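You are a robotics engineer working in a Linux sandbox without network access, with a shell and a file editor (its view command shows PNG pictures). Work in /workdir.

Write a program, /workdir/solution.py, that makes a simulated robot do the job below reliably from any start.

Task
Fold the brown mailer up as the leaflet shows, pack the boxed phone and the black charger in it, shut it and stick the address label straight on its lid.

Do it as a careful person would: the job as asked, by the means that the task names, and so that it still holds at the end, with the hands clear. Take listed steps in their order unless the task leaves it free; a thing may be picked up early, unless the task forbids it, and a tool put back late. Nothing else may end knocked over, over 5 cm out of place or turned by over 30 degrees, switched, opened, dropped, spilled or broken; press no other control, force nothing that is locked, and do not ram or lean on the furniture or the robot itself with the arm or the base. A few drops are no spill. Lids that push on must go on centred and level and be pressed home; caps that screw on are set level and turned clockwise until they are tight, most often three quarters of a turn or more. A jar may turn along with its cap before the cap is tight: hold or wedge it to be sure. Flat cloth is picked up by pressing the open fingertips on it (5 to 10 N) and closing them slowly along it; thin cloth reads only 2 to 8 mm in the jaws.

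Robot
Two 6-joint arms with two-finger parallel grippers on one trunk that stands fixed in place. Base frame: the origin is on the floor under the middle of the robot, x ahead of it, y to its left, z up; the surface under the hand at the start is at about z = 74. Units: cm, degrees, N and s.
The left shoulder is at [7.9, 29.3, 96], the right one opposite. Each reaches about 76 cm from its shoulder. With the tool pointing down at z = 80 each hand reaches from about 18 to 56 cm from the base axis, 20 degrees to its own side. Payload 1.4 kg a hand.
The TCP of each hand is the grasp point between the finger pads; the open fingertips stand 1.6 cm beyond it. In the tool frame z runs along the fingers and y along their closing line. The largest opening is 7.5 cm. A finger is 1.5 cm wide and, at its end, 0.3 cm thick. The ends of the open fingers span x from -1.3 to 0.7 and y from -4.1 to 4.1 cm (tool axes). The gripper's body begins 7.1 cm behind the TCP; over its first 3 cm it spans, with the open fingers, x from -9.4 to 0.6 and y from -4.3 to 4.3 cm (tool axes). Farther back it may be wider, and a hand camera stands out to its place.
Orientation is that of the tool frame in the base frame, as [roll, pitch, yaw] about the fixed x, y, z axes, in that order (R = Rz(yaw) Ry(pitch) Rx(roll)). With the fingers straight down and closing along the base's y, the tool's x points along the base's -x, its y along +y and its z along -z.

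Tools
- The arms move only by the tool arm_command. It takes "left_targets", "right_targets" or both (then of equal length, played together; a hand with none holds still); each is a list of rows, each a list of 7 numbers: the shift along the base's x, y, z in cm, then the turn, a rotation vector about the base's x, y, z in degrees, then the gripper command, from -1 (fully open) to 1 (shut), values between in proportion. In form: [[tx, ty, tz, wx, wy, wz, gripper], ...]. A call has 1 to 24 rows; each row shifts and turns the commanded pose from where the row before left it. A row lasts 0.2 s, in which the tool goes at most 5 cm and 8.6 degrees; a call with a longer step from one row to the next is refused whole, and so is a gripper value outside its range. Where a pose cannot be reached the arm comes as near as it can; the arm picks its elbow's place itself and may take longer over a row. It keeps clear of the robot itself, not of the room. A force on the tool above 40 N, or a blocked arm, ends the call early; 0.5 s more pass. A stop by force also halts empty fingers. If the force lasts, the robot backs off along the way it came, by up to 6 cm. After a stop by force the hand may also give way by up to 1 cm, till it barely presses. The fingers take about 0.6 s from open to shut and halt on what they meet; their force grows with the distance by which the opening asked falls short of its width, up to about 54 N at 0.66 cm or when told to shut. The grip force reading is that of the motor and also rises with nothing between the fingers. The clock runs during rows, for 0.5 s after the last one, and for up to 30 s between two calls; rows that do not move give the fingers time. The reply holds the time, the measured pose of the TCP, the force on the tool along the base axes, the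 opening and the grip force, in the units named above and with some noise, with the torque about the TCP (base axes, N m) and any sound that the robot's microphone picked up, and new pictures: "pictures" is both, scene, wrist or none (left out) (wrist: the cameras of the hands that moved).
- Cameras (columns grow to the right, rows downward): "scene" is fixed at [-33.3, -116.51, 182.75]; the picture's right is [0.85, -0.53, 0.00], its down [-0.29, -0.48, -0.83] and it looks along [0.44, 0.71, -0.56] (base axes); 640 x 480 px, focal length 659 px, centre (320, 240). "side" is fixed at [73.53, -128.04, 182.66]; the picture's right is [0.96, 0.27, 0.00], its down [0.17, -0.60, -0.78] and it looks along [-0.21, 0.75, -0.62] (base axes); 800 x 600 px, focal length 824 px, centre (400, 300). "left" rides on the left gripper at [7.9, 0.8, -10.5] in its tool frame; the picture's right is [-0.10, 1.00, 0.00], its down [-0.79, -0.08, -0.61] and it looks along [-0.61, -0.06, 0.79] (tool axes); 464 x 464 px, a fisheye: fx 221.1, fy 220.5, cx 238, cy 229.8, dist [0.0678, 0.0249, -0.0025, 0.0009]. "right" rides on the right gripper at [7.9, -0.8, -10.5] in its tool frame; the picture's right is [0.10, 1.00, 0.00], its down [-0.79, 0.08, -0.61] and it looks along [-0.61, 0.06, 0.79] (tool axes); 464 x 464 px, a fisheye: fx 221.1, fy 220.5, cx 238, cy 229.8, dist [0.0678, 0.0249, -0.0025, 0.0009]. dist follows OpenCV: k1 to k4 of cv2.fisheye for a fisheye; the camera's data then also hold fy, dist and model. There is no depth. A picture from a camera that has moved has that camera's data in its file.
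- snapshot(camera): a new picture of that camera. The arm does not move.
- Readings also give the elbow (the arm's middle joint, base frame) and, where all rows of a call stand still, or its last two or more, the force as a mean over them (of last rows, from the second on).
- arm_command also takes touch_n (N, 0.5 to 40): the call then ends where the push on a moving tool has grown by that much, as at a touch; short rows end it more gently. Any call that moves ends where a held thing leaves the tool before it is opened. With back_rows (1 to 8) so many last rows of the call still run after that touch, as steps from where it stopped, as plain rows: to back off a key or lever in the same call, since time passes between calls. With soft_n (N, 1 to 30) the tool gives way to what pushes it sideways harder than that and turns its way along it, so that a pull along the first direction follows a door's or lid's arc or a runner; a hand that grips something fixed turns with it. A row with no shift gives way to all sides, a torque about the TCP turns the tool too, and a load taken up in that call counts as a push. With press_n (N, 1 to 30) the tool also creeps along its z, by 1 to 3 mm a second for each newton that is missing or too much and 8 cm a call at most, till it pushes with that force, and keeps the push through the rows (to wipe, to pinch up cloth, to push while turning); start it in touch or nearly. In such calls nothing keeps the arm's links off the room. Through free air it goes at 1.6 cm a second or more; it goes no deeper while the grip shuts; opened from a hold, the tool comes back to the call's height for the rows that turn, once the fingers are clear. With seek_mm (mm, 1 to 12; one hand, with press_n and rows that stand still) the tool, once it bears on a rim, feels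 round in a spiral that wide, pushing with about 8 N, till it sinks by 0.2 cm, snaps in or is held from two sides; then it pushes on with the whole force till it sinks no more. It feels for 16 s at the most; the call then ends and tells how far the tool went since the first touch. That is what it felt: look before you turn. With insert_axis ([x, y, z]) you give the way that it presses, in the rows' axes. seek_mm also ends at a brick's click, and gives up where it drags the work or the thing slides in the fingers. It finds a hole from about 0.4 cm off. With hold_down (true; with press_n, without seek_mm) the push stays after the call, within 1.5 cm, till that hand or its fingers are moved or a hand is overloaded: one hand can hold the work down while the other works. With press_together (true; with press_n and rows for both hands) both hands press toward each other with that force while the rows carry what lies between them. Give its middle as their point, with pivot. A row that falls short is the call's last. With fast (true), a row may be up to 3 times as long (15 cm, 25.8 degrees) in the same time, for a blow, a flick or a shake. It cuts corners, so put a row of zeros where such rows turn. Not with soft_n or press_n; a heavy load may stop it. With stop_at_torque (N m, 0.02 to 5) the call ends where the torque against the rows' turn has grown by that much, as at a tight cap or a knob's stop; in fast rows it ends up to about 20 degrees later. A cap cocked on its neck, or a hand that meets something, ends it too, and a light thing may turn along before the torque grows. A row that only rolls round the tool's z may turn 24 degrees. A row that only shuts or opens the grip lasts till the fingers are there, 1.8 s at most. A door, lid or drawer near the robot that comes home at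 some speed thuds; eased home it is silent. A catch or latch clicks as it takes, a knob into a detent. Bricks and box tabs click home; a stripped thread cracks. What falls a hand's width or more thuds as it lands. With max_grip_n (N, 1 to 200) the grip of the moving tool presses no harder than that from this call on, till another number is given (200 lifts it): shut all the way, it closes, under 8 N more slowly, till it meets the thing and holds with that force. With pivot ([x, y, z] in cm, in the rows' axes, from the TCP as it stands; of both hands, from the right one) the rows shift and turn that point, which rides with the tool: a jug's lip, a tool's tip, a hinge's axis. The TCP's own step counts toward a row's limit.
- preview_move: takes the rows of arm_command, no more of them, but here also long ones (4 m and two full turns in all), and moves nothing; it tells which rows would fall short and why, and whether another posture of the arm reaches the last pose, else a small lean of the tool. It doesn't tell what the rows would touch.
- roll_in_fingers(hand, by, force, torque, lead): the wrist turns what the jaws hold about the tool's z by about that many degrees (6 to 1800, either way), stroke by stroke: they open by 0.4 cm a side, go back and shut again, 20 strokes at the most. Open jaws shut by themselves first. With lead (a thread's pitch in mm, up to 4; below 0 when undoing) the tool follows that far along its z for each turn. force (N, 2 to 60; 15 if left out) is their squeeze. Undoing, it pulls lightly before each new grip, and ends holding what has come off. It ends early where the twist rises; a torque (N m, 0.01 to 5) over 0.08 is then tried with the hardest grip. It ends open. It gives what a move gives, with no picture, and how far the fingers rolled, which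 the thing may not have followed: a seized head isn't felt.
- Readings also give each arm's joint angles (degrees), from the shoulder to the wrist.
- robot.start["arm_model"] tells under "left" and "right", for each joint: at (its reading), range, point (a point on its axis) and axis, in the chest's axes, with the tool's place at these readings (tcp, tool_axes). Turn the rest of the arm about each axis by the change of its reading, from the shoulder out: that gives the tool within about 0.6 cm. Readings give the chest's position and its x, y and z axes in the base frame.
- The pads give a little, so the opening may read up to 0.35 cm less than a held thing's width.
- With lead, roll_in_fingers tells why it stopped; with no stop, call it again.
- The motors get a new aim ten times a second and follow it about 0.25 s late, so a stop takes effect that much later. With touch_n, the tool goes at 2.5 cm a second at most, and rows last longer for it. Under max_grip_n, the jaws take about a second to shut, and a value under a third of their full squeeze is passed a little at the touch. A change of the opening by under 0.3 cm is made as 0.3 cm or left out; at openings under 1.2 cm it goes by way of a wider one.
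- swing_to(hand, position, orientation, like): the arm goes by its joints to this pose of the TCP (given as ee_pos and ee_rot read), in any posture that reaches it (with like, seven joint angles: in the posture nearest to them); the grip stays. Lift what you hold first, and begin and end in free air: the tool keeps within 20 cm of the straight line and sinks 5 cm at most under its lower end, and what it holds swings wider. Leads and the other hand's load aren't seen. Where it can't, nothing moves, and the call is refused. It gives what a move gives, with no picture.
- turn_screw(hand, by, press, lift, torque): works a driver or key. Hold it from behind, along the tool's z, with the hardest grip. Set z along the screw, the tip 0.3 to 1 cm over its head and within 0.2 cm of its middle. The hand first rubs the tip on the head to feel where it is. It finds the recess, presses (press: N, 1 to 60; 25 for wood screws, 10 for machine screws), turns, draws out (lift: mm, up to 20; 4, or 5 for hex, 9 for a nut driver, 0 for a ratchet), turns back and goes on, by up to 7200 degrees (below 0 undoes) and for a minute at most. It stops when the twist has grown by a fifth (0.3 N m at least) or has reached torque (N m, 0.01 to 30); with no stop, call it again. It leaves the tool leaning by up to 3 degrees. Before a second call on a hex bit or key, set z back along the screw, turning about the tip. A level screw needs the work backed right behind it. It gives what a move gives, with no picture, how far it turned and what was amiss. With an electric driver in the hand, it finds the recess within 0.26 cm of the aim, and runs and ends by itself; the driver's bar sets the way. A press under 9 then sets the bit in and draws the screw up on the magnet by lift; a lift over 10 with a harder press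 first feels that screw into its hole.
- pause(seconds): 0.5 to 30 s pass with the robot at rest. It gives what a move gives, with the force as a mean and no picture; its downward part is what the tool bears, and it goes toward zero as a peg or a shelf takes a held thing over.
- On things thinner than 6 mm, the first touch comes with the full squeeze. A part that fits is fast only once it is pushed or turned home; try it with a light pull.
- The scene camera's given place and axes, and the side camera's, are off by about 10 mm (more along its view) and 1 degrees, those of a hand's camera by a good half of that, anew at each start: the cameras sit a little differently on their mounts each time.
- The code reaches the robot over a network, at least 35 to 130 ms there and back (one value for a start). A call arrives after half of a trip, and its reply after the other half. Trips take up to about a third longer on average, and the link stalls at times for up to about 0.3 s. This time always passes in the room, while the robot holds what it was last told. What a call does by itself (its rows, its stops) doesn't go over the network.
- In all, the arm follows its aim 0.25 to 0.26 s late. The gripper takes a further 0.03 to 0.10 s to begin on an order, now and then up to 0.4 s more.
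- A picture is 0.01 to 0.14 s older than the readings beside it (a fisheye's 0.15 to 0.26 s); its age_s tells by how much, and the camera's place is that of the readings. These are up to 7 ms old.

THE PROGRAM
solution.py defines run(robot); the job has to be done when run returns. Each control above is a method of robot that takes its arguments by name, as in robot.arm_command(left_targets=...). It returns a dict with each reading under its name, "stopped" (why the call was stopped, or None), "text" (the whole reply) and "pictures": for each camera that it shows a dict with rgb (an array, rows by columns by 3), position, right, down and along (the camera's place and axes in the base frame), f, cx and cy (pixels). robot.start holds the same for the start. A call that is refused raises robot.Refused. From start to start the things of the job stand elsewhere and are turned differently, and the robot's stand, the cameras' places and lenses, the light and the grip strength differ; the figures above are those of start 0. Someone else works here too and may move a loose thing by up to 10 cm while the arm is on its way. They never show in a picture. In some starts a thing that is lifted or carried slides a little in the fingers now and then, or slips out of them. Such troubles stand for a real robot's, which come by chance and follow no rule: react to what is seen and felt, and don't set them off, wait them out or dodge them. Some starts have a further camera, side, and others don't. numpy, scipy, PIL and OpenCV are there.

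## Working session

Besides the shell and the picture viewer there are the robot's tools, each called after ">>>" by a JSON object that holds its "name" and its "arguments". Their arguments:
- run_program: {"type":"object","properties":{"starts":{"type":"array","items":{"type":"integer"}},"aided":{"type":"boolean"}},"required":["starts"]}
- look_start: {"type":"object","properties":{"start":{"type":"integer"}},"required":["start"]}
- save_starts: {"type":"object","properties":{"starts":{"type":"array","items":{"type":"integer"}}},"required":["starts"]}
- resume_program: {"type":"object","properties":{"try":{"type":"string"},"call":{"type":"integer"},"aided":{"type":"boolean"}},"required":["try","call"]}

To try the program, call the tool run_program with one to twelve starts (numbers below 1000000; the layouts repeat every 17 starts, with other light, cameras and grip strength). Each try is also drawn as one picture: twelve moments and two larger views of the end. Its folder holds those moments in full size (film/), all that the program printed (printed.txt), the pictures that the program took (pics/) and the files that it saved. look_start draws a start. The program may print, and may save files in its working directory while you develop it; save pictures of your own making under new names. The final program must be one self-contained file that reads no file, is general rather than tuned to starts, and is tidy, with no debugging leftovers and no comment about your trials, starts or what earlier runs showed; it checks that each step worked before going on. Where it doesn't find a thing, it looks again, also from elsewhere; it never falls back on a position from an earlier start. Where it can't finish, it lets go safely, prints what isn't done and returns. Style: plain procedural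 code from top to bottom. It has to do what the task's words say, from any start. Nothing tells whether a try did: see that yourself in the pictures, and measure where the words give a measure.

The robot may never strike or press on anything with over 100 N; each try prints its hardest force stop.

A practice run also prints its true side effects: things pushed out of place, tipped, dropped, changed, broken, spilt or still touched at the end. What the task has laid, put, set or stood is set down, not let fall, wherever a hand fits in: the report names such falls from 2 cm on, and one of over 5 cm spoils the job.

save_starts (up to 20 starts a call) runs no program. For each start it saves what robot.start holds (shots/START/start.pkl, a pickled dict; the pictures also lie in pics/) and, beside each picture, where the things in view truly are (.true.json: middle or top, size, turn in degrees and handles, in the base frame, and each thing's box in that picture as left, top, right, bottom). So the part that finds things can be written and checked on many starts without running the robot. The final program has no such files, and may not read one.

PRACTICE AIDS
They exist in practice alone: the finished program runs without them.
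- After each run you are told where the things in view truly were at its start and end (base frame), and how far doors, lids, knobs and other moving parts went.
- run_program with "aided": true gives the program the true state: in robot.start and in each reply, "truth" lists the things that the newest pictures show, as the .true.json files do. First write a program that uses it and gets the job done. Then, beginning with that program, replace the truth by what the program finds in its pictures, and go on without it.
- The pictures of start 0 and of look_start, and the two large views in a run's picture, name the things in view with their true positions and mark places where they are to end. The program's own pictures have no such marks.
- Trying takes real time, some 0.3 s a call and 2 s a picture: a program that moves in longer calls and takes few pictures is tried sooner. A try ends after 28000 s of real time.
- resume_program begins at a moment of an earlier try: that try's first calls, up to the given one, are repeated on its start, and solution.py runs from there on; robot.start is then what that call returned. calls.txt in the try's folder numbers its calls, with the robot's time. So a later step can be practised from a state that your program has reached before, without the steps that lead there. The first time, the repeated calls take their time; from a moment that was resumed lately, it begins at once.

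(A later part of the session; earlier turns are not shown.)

```bash
cd /workdir; ls; ls src tmp; cat src/p1_math.py src/p2_arm.py
```

```text
__pycache__
dev.py
dry.py
kin.py
lib.py
pics
resume_from
runs
shots
solution.py
src
start0
steps.py
tmp
src:
p1_math.py
p2_arm.py
p3_see.py
p4_calib.py

tmp:
a.png
avg.pkl
b.png
c1.py
d.py
f1.py
f2.py
f3.py
f4.py
fit_hb.py
fit_hh.py
fits.pkl
g1.py
k1.py
k2.py
k3.py
k4.py
k5.py
k6.py
k7.py
kd.pkl
km.pkl
kx.pkl
mont.py
o1.py
o2.py
o3.py
r.py
s014.py
s026.py
s032.py
s035.py
t.py
t1.py
t2.py
t3.py
v.py
import re
from types import SimpleNamespace

import cv2
import numpy as np

HANDS = ('left', 'right')
SIDE = {'left': 1, 'right': -1}
OTHER = {'left': 'right', 'right': 'left'}
TABLE = 74.0
UP = np.array([0., 0., 1.])

S = SimpleNamespace()


# ---------------------------------------------------------------- rotations

def vec(*values):
    return np.array(values, float)


def unit(v):
    return v / (np.linalg.norm(v, axis=-1, keepdims=True) + 1e-12)


def cos_sin(degrees):
    return np.cos(np.radians(degrees)), np.sin(np.radians(degrees))


def rot(w):
    """The matrix of a rotation vector in degrees."""
    return cv2.Rodrigues(np.radians(np.asarray(w, float)))[0]


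def rotvec(R):
    return np.degrees(cv2.Rodrigues(np.ascontiguousarray(R))[0].ravel())


def rot_x(a):
    return rot((a, 0, 0))


def rot_y(a):
    return rot((0, a, 0))


def rot_z(a):
    return rot((0, 0, a))


def heading(R):
    return float(np.degrees(np.arctan2(R[1, 0], R[0, 0])))


def wrapped(angle, period=360):
    return (angle + period / 2) % period - period / 2


def tool_axes(along, camera_side):
    """The tool's frame from the way its fingers point and the side its camera is on."""
    z = unit(vec(*along))
    x = unit(vec(*camera_side) - z * (z @ camera_side))
    return np.array([x, np.cross(z, x), z]).T


class Trouble(Exception):
    """A step did not go as planned."""
from p1_math import *


# ---------------------------------------------------------------- the arms

JOINTS = [0, 1, 3, 4, 5, 6]
STIFFNESS = vec(72, 70, 80, 12, 10.5, 10.5)  # N m per radian
TIP = 1.6
OPEN = 7.5


def set_up(robot):
    start = robot.start
    S.robot, S.reading = robot, start
    S.arm, S.error, S.command = {}, {}, {}
    for hand in HANDS:
        model, chest = start['arm_model'][hand], vec(*start['chest position'])
        u, _, vt = np.linalg.svd(np.array(model['tool_axes']).T)
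        S.arm[hand] = SimpleNamespace(
            zero=np.array(model['at'])[JOINTS], limits=np.array(model['range'])[JOINTS].T,
            points=np.array(model['point'])[JOINTS] + chest, axes=unit(np.array(model['axis'])[JOINTS]),
            tcp=chest + model['tcp'], R=u @ vt)
        S.error[hand] = np.zeros(15)  # joint offsets, shift of the shoulder, shift and turn of the camera
        S.command[hand] = (*read_pose(hand), read_opening(hand))


def read_pose(hand):
    roll, pitch, yaw = S.reading[hand + '_ee_rot']
    return vec(*S.reading[hand + '_ee_pos']), rot_z(yaw) @ rot_y(pitch) @ rot_x(roll)


def read_joints(hand):
    return np.array(S.reading[hand + '_joint angles'], float)[JOINTS]


def read_opening(hand):
    return float(np.clip(S.reading[hand + '_gripper_width'], 0, OPEN))


def forward(hand, q):
    """TCP, tool frame, joint places and joint axes at these joint angles."""
    arm = S.arm[hand]
    R, t, points, axes = np.eye(3), np.zeros(3), [], []
    for point, axis, angle in zip(arm.points, arm.axes, q - arm.zero):
        points.append(R @ point + t)
        axes.append(R @ axis)
        R = R @ rot(axis * angle)
        t = points[-1] - R @ point
    return R @ arm.tcp + t, R @ arm.R, np.array(points), np.array(axes)


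def inverse(hand, p, R):
    """The joint readings at which the tool truly has this pose, and by how much they miss it."""
    arm, offset, p = S.arm[hand], S.error[hand][:6], p - S.error[hand][6:9]
    q = arm.zero.copy()
    for _ in range(40):
        now, axes_now, points, axes = forward(hand, q + offset)
        miss = np.r_[p - now, 15 * np.radians(rotvec(R @ axes_now.T))]
        if np.linalg.norm(miss) < 0.01:
            break
        J = np.r_[np.cross(axes, now - points).T, 15 * axes.T]
        step = np.degrees(np.linalg.solve(J.T @ J + 0.3 * np.eye(6), J.T @ miss))
        q = np.clip(q + step * min(1, 25 / abs(step).max()), *arm.limits)
    return q, np.linalg.norm(miss)


def corrected(hand, q, p, R, error):
    """Where the tool truly is when it is read at (p, R)."""
    read, true = forward(hand, q), forward(hand, q + error[:6])
    return p + true[0] - read[0] + error[6:9], true[1] @ read[1].T @ R


def true_pose(hand):
    return corrected(hand, read_joints(hand), *read_pose(hand), S.error[hand])


def goal(hand, point, R, opening=0., finger=0., force=None):
    """The command that puts a fingertip (finger = 1 or -1 along the tool's y, 0 for between the two)
    on a point. The soft joints are wound up beyond it so that the tip pushes with `force`."""
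    lever = R @ vec(0, finger * opening / 2, TIP)
    q, miss = inverse(hand, point - lever, R)
    if miss > 0.5:
        raise Trouble(f'the {hand} hand cannot reach {np.round(point)}')
    if force is not None:
        _, _, points, axes = forward(hand, q + S.error[hand][:6])
        torque = np.cross(axes, point - points) @ force / 100
        q = np.clip(q + np.degrees(torque / STIFFNESS), *S.arm[hand].limits)
    return *forward(hand, q)[:2], opening


def shifted(command, shift, opening=None):
    return command[0] + shift, command[1], command[2] if opening is None else opening


def rows_between(start, end, speed, turn):
    """Commands at most `speed` cm and `turn` degrees apart that lead from one command to another."""
    shift, twist = end[0] - start[0], rotvec(end[1] @ start[1].T)
    count = max(1, int(np.ceil(max(np.linalg.norm(shift) / speed, np.linalg.norm(twist) / turn))))
    return [(start[0] + shift * k, rot(twist * k) @ start[1], end[2]) for k in np.arange(1, count + 1) / count]


def move(ways, speed=3., turn=8., rest=0, **options):
    """Leads each hand through its list of commands; `rest` rows at the end stand still."""
    rows = {hand: [] for hand in ways}
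    for hand, way in ways.items():
        for start, end in zip([S.command[hand]] + way, way):
            rows[hand] += rows_between(start, end, speed, turn)
    count = max(map(len, rows.values())) + rest
    rows = {hand: way + way[-1:] * (count - len(way)) for hand, way in rows.items()}
    for first in range(0, count, 24):
        targets = {}
        for hand, way in rows.items():
            part = way[first:first + 24]
            targets[hand + '_targets'] = [
                [*map(float, b[0] - a[0]), *map(float, rotvec(b[1] @ a[1].T)), float(1 - 2 * b[2] / OPEN)]
                for a, b in zip([S.command[hand]] + part, part)]
            S.command[hand] = part[-1]
        S.reading = S.robot.arm_command(**targets, **options)
        S.heard += S.reading.get('heard') or ''
        short = [f'{key}: {text}' for key, text in S.reading.items() if 'out of reach' in key]
        stopped = S.reading['stopped']
        if short or stopped:
            for hand in ways:
                S.command[hand] = (*read_pose(hand), S.command[hand][2])
            if short or 'left the tool' not in stopped:
                raise Trouble(stopped or short[0])
            done = min(first + int(re.search(r'row (\d+)', stopped)[1]), count - 1)
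            return move({hand: way[done:] for hand, way in rows.items()}, speed + 0.01, turn + 0.01, **options)


def go(hand, *way, **options):
    move({hand: list(way)}, **options)


def grip(hand, opening, **options):
    go(hand, shifted(S.command[hand], 0, opening), rest=3, **options)
```

```bash
cd /workdir; cat src/p3_see.py src/p4_calib.py
```

```text
from p2_arm import *


# ---------------------------------------------------------------- cameras

def project(view, points):
    """Pixels of points given in the base frame."""
    X = (points - view.position) @ view.axes
    radius = np.hypot(X[..., 0], X[..., 1]) + 1e-9
    angle = np.minimum(np.arctan2(radius, X[..., 2]), 1.4)
    bent = angle * np.polyval(view.lens, angle ** 2)
    return view.centre + view.focal * X[..., :2] * (bent / radius)[..., None]


def rays(view, pixels):
    xy = (np.asarray(pixels, float) - view.centre) / view.focal
    bent = np.linalg.norm(xy, axis=-1, keepdims=True) + 1e-9
    angle = bent
    for _ in range(12):
        angle = bent / np.polyval(view.lens, angle ** 2)
    return np.concatenate([np.sin(angle) * xy / bent, np.cos(angle)], -1) @ view.axes.T


def sample(image, pixels):
    flat = pixels.reshape(len(pixels), -1, 2).astype(np.float32)
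    values = cv2.remap(image, flat[..., 0], flat[..., 1], cv2.INTER_LINEAR)
    return values.reshape(pixels.shape[:-1] + image.shape[2:])


def disc(radius):
    return cv2.getStructuringElement(cv2.MORPH_ELLIPSE, (2 * radius + 1,) * 2)


def make_view(picture):
    """A hand camera's picture as brightness and brownness, both logarithmic, with its masks."""
    log = np.log(cv2.GaussianBlur(picture['rgb'].astype(np.float32), (0, 0), 0.7) + 4)
    light, brown = log.mean(2), log[..., 0] - log[..., 2]
    smooth = cv2.GaussianBlur(brown, (0, 0), 1.5)
    wood = np.percentile(smooth[light > np.median(light)], 85)
    wood_light = np.median(light[abs(smooth - wood) < 0.1])
    dark = (light < wood_light - 0.55) & (smooth < wood - 0.4)
    dark = cv2.dilate(cv2.morphologyEx(dark.astype(np.uint8), cv2.MORPH_OPEN, disc(3)), disc(3))
    clear = 1 - dark
    clear[:4] = clear[-4:] = clear[:, :4] = clear[:, -4:] = 0
    u, _, vt = np.linalg.svd(np.array([picture['right'], picture['down'], picture['along']]).T)
    return SimpleNamespace(
        position=vec(*picture['position']), axes=u @ vt, centre=vec(picture['cx'], picture['cy']),
        focal=vec(picture['f'], picture['fy']), lens=[*picture['dist'][::-1], 1], log=log,
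        tones=np.dstack([light - wood_light, brown - wood]), clear=clear.astype(np.float32))


# ---------------------------------------------------------------- the mailer's shape
# Mailer frame: origin on the table under the middle of the base, u toward the lid, v to the left.

CARD = 0.3
DEPTH, WIDTH, HEIGHT = 5.39, 9.83, 6.48
EAR_V, WING_V, LID_LENGTH = 9.5, 8.68, 10.52
LID_U = DEPTH + HEIGHT


def symmetric(half, flip):
    return half + [(flip[0] * u, flip[1] * v) for u, v in half[::-1]]


def mailer_panels():
    """name: (parent, direction from the crease outward, distance of the crease, outline)."""
    about_u, about_v = (1, -1), (-1, 1)
    ear = [(5.7, EAR_V), (5.7, 14.2), (6.1, 14.6), (10.1, 14.6), (11.55, 12.1), (11.7, EAR_V)]
    wing = [(12.2, WING_V), (12.45, 10.0), (13.35, 11.5), (14.7, 12.9), (16.5, 14.27), (19.75, 14.27),
            (21.7, WING_V)]
    panels = {
        'base': (None, (0, 0), 0, symmetric([(-DEPTH, WIDTH), (DEPTH, WIDTH)], about_u)),
        'front': ('base', (-1, 0), DEPTH, symmetric(
            [(-DEPTH, EAR_V), (-LID_U, EAR_V), (-LID_U, 1.1), (-11.1, 0.8), (-10.8, 0.01)], about_u)),
        'back': ('base', (1, 0), DEPTH, symmetric([(DEPTH, EAR_V), (LID_U, EAR_V)], about_u)),
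        'lid': ('back', (1, 0), LID_U, symmetric([(LID_U, WING_V), (22.39, WING_V)], about_u)),
        'flap': ('lid', (1, 0), 22.39, symmetric([(22.39, 8.3), (27.0, 8.15), (27.9, 7.6), (28.25, 6.7)], about_u)),
    }
    for hand, side in SIDE.items():
        for name, parent, crease, outline in (
                ('front ear', 'front', EAR_V, [(-u, v) for u, v in ear]),
                ('back ear', 'back', EAR_V, ear),
                ('wing', 'lid', WING_V, wing),
                ('wall', 'base', WIDTH, symmetric([(DEPTH, WIDTH), (DEPTH, 16.33)], about_v)),
                ('rim', hand + ' wall', 16.33, symmetric([(5.0, 16.33), (5.0, 17.0)], about_v)),
                ('liner', hand + ' rim', 17.0, symmetric([(5.0, 17.0), (4.75, 23.42)], about_v))):
            panels[f'{hand} {name}'] = (parent, (0, side), crease, [(u, side * v) for u, v in outline])
    return panels


PANELS = mailer_panels()
NAMES = list(PANELS)


def hangs_on(name, ancestor):
    return name is not None and (name == ancestor or hangs_on(PANELS[name][0], ancestor))


CARRIED = {ancestor: np.array([hangs_on(name, ancestor) for name in NAMES]) for ancestor in NAMES}


def panel_map():
    """Which panel lies where in the flat blank, 20 cells to the cm; -1 where there is none."""
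    cells = np.full((1200, 1200), -1, np.int16)
    for index, (_, _, _, outline) in enumerate(PANELS.values()):
        cv2.fillPoly(cells, [np.round((np.array(outline)[:, ::-1] + 30) * 320).astype(np.int32)], index, shift=4)
    return cells


PANEL_MAP = panel_map()


def panel_at(flat):
    cell = np.clip(np.round((flat[..., :2] + 30) * 20), 0, 1199).astype(int)
    return PANEL_MAP[cell[..., 0], cell[..., 1]]


def mailer_edges():
    """Short pieces of all edges: (panel, middle, half tangent, outward normal, is a crease)."""
    pieces = []
    for index, (parent, _, _, outline) in enumerate(PANELS.values()):
        corners = np.c_[outline, np.zeros(len(outline))]
        for a, b in zip(corners, np.roll(corners, -1, 0)):
            count = int(round(np.linalg.norm(b - a) / 1.3))
            out = unit(np.cross(b - a, UP))
            out *= np.sign(cv2.contourArea(corners[:, :2].astype(np.float32), True))
            for k in range(count):
                middle = a + (b - a) * (k + 0.5) / count
                beyond = panel_at(middle + 0.1 * out)
                joined = beyond >= 0 and index == NAMES.index(PANELS[NAMES[beyond]][0] or NAMES[beyond])
                crease = beyond >= 0 and NAMES[beyond] == parent
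                if not joined:
                    pieces.append((index, middle, (b - a) / count / 2, out, crease))
    for u in (-3.4, -2.3, 2.3, 3.4):
        for v, out in ((8.9, 1), (9.45, -1), (-8.9, -1), (-9.45, 1)):
            pieces.append((0, vec(u, v, 0), vec(0.5, 0, 0), vec(0, out, 0), False))
    return [np.array(column) for column in zip(*pieces)]


EDGES = mailer_edges()


def panel_frames(origin, axes, folds):
    """Turn and shift that take each panel from the flat blank to its place."""
    frames = {None: (axes, origin + axes[:, 2] * CARD / 2)}
    for name, (parent, out, crease, _) in PANELS.items():
        R, t = frames[parent]
        out = vec(*out, 0)
        turn = rot(vec(out[1], -out[0], 0) * folds.get(name, 0))
        frames[name] = (R @ turn, t + R @ (out - turn @ out) * crease)
    return np.array([frames[n][0] for n in NAMES]), np.array([frames[n][1] for n in NAMES])


def placed_edges(origin, axes, folds, eye):
    """The pieces of the mailer's edges that show from a point: (panel, middle, half tangent, normal)."""
    R, t = panel_frames(origin, axes, folds)
    panel, middle, half, out, crease = EDGES
    middle, half, out = (np.einsum('nij,nj->ni', R[panel], x) for x in (middle, half, out))
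    middle = middle + t[panel]
    sight = unit(eye - middle)
    facing = np.sum(sight * R[panel, :, 2], 1)
    lift = R[panel, :, 2] * (np.sign(facing) * CARD / 2)[:, None]
    folded = np.array([abs(folds.get(name, 0)) > 45 for name in NAMES])[panel]
    near = ~crease | folded
    far = ~crease & (np.sum(sight * out, 1) > 0.25)
    pick = np.r_[np.flatnonzero(near), np.flatnonzero(far)]
    points = np.r_[(middle + lift * ~crease[:, None])[near], (middle - lift)[far]]
    local, eyes = np.einsum('pnj,pji->pni', points - t[:, None], R), np.einsum('pj,pji->pi', eye - t, R)[:, None]
    share = local[..., 2] / (local[..., 2] - eyes[..., 2] + 1e-9)
    hidden = (panel_at(local + share[..., None] * (eyes - local)) == np.arange(len(NAMES))[:, None])
    hidden &= (share > 0) & (share < 1) & (abs(local[..., 2]) > 0.2)
    shown = ~hidden.any(0)
    return panel[pick][shown], points[shown], half[pick][shown], out[pick][shown]


# ---------------------------------------------------------------- fitting edges

CHANCE = 0.35  # an edge backed less than this counts against a guess


def edge_marks(view, points, halves, reach):
    """Where the picture has edges across each piece, up to `reach` pixels off."""
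    pixels = project(view, points)
    along = project(view, points + halves) - pixels
    normals = unit(along[:, ::-1] * (1, -1))
    steps = np.arange(-reach - 2, reach + 3)
    grid = (pixels[:, None, None] + normals[:, None, None] * steps[:, None, None]
            + along[:, None, None] * np.linspace(-0.8, 0.8, 5)[:, None])
    profile = sample(view.tones, grid).mean(2)
    slope = np.hypot(*((profile[:, 2:] - profile[:, :-2]) * (0.5, 0.9)).transpose(2, 0, 1))
    before, here, after = slope[:, :-2], slope[:, 1:-1], slope[:, 2:]
    clear = sample(view.clear, grid[:, 2:-2, 2]) > 0.5
    strength = np.where((here > before) & (here >= after) & clear, here ** 2 / (here ** 2 + 0.03 ** 2), 0)
    offsets = steps[2:-2] + np.clip((after - before) / (4 * here - 2 * before - 2 * after + 1e-9), -0.5, 0.5)
    weight = clear[:, reach] * np.clip(np.linalg.norm(along, axis=1) / 2 - 0.2, 0, 1)
    return normals, offsets, strength * weight[:, None] ** 0.5, weight


def pose_jacobian(view, points, normals, pivot):
    """How far each piece moves across itself, in pixels, per cm of shift and degree of turn."""
    pixels = project(view, points)
    shift = np.stack([np.sum((project(view, points + 0.01 * e) - pixels) * normals, 1) * 100 for e in np.eye(3)], 1)
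    return np.c_[shift, np.radians(np.cross(points - pivot, shift))]


def pull_to_edges(J, offsets, strength, information, gap, widths):
    """The step that best lays the pieces on edges, given a prior that is `gap` away."""
    step = np.zeros(J.shape[1])
    for width in widths:
        weight = strength * np.exp(-0.5 * ((offsets - (J @ step)[:, None]) / width) ** 2)
        total = weight.sum(1)
        aim = (weight * offsets).sum(1) / (total + 1e-9)
        trust = total / (total + 0.2) / (2 * width) ** 2
        firmness = (J.T * trust) @ J + information
        step = np.linalg.solve(firmness, (J.T * trust) @ aim + information @ gap)
    return step, firmness


def support(offsets, strength, width=1.0):
    return (strength * np.exp(-0.5 * (offsets / width) ** 2)).max(1)


def fit_mailer(views, mailer, pose_slack, camera_slack, fold_slack=None, reach=14):
    """Lays the mailer's edges on those in the pictures. The slacks say how far its pose, each
    camera's pose and the named folds may be off. Returns the mailer and the adjusted views."""
    fold_slack = fold_slack or {}
    free = 6 + len(fold_slack)
    information = np.diag(np.r_[pose_slack, list(fold_slack.values()), np.tile(camera_slack, len(views))] ** -2.)
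    views = [SimpleNamespace(**vars(view)) for view in views]
    origin, axes, folds = mailer.origin, mailer.axes, dict(mailer.folds)
    total = np.zeros(len(information))
    for width, last in ((reach / 2.2, reach / 6), (reach / 5, 1.1), (1.3, 0.8), (0.8, 0.8)):
        R, t = panel_frames(origin, axes, folds)
        blocks = []
        for k, view in enumerate(views):
            panel, points, halves, _ = placed_edges(origin, axes, folds, view.position)
            normals, offsets, strength, weight = edge_marks(view, points, halves, int(2.2 * width + 1.5))
            J = np.zeros((len(points), len(total)))
            J[:, :6] = pose_jacobian(view, points, normals, origin)
            J[:, free + 6 * k:free + 6 * k + 6] = -pose_jacobian(view, points, normals, view.position)
            for column, name in enumerate(fold_slack, 6):
                index, (out_u, out_v), crease = NAMES.index(name), *PANELS[name][1:3]
                hinge, axis = t[index] + R[index] @ vec(out_u, out_v, 0) * crease, R[index] @ vec(out_v, -out_u, 0)
                J[:, column] = np.radians(np.sum(np.cross(axis, points - hinge) * J[:, :3], 1)) * CARRIED[name][panel]
            blocks.append((J, offsets, strength, weight))
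        J, offsets, strength, weight = map(np.concatenate, zip(*blocks))
        step, firmness = pull_to_edges(J, offsets, strength, information, -total, np.geomspace(width, last, 6))
        total += step
        origin, axes = origin + step[:3], rot(step[3:6]) @ axes
        for name, change in zip(fold_slack, step[6:]):
            folds[name] = folds.get(name, 0) + change
        for view, change in zip(views, step[free:].reshape(-1, 6)):
            view.position, view.axes = view.position + change[:3], rot(change[3:]) @ view.axes
    backing = support(offsets, strength)
    return SimpleNamespace(
        origin=origin, axes=axes, folds=folds, firmness=firmness, score=weight @ (backing - CHANCE),
        match=weight @ backing / (weight.sum() + 1e-9), seen=weight.sum()), views
from p3_see import *


# ---------------------------------------------------------------- calibration
# The readings miss the true pose by degrees. The fingers, seen by their own camera, give the camera's
# mount; the flat blank, seen from several postures, gives the offsets of the joints.

ERROR_SLACK = vec(1, 1.3, 1.3, 3.5, 1.4, 3, 0.7, 0.2, 0.2, 0.6, 0.6, 0.6, 0.5, 0.5, 0.5)
VIEW_SLACK = vec(0.15, 0.15, 0.15, 0.3, 0.3, 0.3)
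FINGER_Z = vec(0.6, 0, -0.6, -1.2, -2.1, -2.8, -3.5, -4.2, -4.9)
FINGER_THICK = vec(0.23, 0.33, 0.44, 0.55, 0.83, 1.12, 1.41, 1.71, 1.99)


def camera_pose(view, error):
    p, R = corrected(view.hand, view.joints, *view.tool, error)
    return p + R @ (view.mount[0] + error[9:12]), R @ rot(error[12:]) @ view.mount[1]


def photograph(hand):
    view = make_view(S.robot.snapshot(camera=hand)['pictures'][hand])
    p, R = view.tool = read_pose(hand)
    view.hand, view.joints, view.opening = hand, read_joints(hand), read_opening(hand)
    view.mount = R.T @ (view.position - p), R.T @ view.axes
    view.position, view.axes = camera_pose(view, S.error[hand])
    return view


def finger_marks(view, mount, reach):
    """Edges near the fingers' outline, in a picture whose camera is `mount` off its given place."""
    view = SimpleNamespace(**{**vars(view), 'clear': np.ones_like(view.clear),
                              'position': view.mount[0] + mount[:3], 'axes': rot(mount[3:]) @ view.mount[1]})
    pieces = []
    for sign in (1, -1):
        for z, thick, slope in zip(FINGER_Z, FINGER_THICK, np.gradient(FINGER_THICK, FINGER_Z)):
            pieces.append(((0.78, sign * (view.opening / 2 + thick), z), (0, sign * slope / 4, 0.25), (0, sign, 0)))
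        pieces.append(((0.78, sign * (view.opening / 2 + 0.07), 1.1), (0, 0.15, 0), (0, 0, 1)))
    points, halves, outward = (np.array(column, float) for column in zip(*pieces))
    normals, offsets, strength, _ = edge_marks(view, points, halves, reach)
    pixels = project(view, points)
    light = sample(view.tones, pixels[:, None] + normals[:, None] * np.arange(-reach - 2, reach + 3)[:, None])[..., 0]
    outward = np.sign(np.sum((project(view, points + 0.1 * outward) - pixels) * normals, 1))
    brightening = (light[:, 4:] - light[:, :-4]) * outward[:, None]
    return -pose_jacobian(view, points, normals, view.position), offsets, strength * np.clip(2 * brightening - 0.3, 0, 1)


def fit_mount(views):
    """The camera's true place on the hand, from pictures of the open and the shut fingers."""
    mount, information = np.zeros(6), np.diag(ERROR_SLACK[9:] ** -2.)
    for reach, width, last in ((32, 14, 4), (12, 5, 2), (6, 2, 0.8), (3, 0.8, 0.5)):
        J, offsets, strength = map(np.concatenate, zip(*[finger_marks(view, mount, reach) for view in views]))
        step, firmness = pull_to_edges(J, offsets, strength, information, -mount, np.geomspace(width, last, 8))
        mount += step
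    spread = np.linalg.inv(firmness) + np.diag(vec(0.05, 0.05, 0.05, 0.2, 0.2, 0.2) ** 2)
    if support(offsets, strength).mean() < 0.5:
        mount, spread = np.zeros(6), np.diag(ERROR_SLACK[9:] ** 2)
    return mount, np.linalg.inv(np.linalg.cholesky(spread))


def flat_mailer(x, y, yaw):
    return SimpleNamespace(origin=vec(x, y, TABLE), axes=rot_z(yaw), folds={})


def table_grid(height, cell):
    """Points over the bench; rows run along x and columns along y."""
    xs, ys = np.arange(0, 95, cell), np.arange(-75, 75, cell)
    return np.stack(np.broadcast_arrays(xs[:, None], ys[None], TABLE + height), -1)


def blank_guesses(view, count=5):
    """Places where the table shows a patch of the blank's shape that is less brown than the wood."""
    grid = table_grid(CARD, 1.)
    pixels = project(view, grid)
    brown = sample(view.tones, pixels)[..., 1]
    usable = (sample(view.clear, pixels) > 0.9) & (brown > -0.33)
    evidence = np.where(usable, np.clip(-0.1 - brown, -0.1, 0.1), 0).astype(np.float32)
    foreign = ((sample(view.clear, pixels) > 0.9) & ~usable).astype(np.float32)
    cells = np.stack(np.mgrid[-32:33, -32:33], -1)
    guesses = []
    for yaw in range(-180, 180, 6):
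        inside = (panel_at(cells @ rot_z(yaw)[:2, :2]) >= 0).astype(np.float32)
        rim = inside - cv2.GaussianBlur(inside, (0, 0), 2.5)
        score = cv2.filter2D(evidence, -1, rim) - 0.02 * cv2.filter2D(foreign, -1, inside)
        best = np.unravel_index(score.argmax(), score.shape)
        guesses.append((score[best], *grid[best][:2], yaw))
    return [flat_mailer(*guess[1:]) for guess in sorted(guesses, reverse=True)[:count]]


def sight_blank(view, guesses):
    """Records where the camera stood as seen from the blank; False if the blank does not show."""
    still, loose = np.full(6, 1e-3), vec(2, 2, 2, 5, 5, 5)
    fit, (camera,) = max((fit_mailer([view], guess, still, loose, reach=22) for guess in guesses),
                         key=lambda result: result[0].score)
    fit, (camera,) = fit_mailer([camera], fit, still, loose, reach=6)
    if fit.match < 0.52 or fit.seen < 60:
        return False
    own = np.kron(np.eye(2), camera.axes)
    spread = own.T @ np.linalg.inv(fit.firmness)[6:, 6:] @ own + np.diag(VIEW_SLACK ** 2) / 2
    S.sightings.append(SimpleNamespace(
        hand=view.hand, joints=view.joints, tool=view.tool, mount=view.mount, place=len(S.places) - 1,
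        position=fit.axes.T @ (camera.position - fit.origin), axes=fit.axes.T @ camera.axes,
        weight=np.linalg.inv(np.linalg.cholesky(spread))))
    if S.places[-1] is None:
        S.places[-1] = vec(*fit.origin[:2], heading(fit.axes))
    return True


def solve_calibration():
    """Fits the arms' errors and the blank's places to all sightings so far."""
    def misfit(sighting, values):
        position, axes = camera_pose(sighting, values[:15])
        blank = flat_mailer(*values[15:])
        seen = blank.axes @ sighting.axes
        return sighting.weight @ np.r_[(position - blank.origin - blank.axes @ sighting.position) @ seen,
                                       rotvec(seen.T @ axes)]

    x = np.concatenate([S.error[hand] for hand in HANDS] + S.places)
    prior, aim = np.eye(len(x)) * 1e-3, x.copy()
    for k, hand in enumerate(HANDS):
        mount, weight = S.mount[hand]
        own = slice(15 * k, 15 * k + 15)
        prior[own, own] = np.diag(np.r_[ERROR_SLACK[:9] ** -2., np.zeros(6)])
        prior[own, own][9:, 9:] = weight.T @ weight
        aim[own] = np.r_[np.zeros(9), mount]
    for round_ in range(5):
        firmness, pull = prior.copy(), prior @ (aim - x)
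        for sighting in S.sightings:
            index = np.r_[15 * HANDS.index(sighting.hand) + np.arange(15), 30 + 3 * sighting.place + np.arange(3)]
            miss = misfit(sighting, x[index])
            J = np.stack([misfit(sighting, x[index] + 0.01 * e) - miss for e in np.eye(18)], 1) * 100
            trust = 1 / (1 + miss @ miss / 25) if round_ > 1 else 1
            firmness[np.ix_(index, index)] += trust * J.T @ J
            pull[index] -= trust * J.T @ miss
        x = x + np.linalg.solve(firmness, pull)
    S.error = {'left': x[:15], 'right': x[15:30]}
    S.places = list(x[30:].reshape(-1, 3))
    S.mailer = flat_mailer(*S.places[-1])
```

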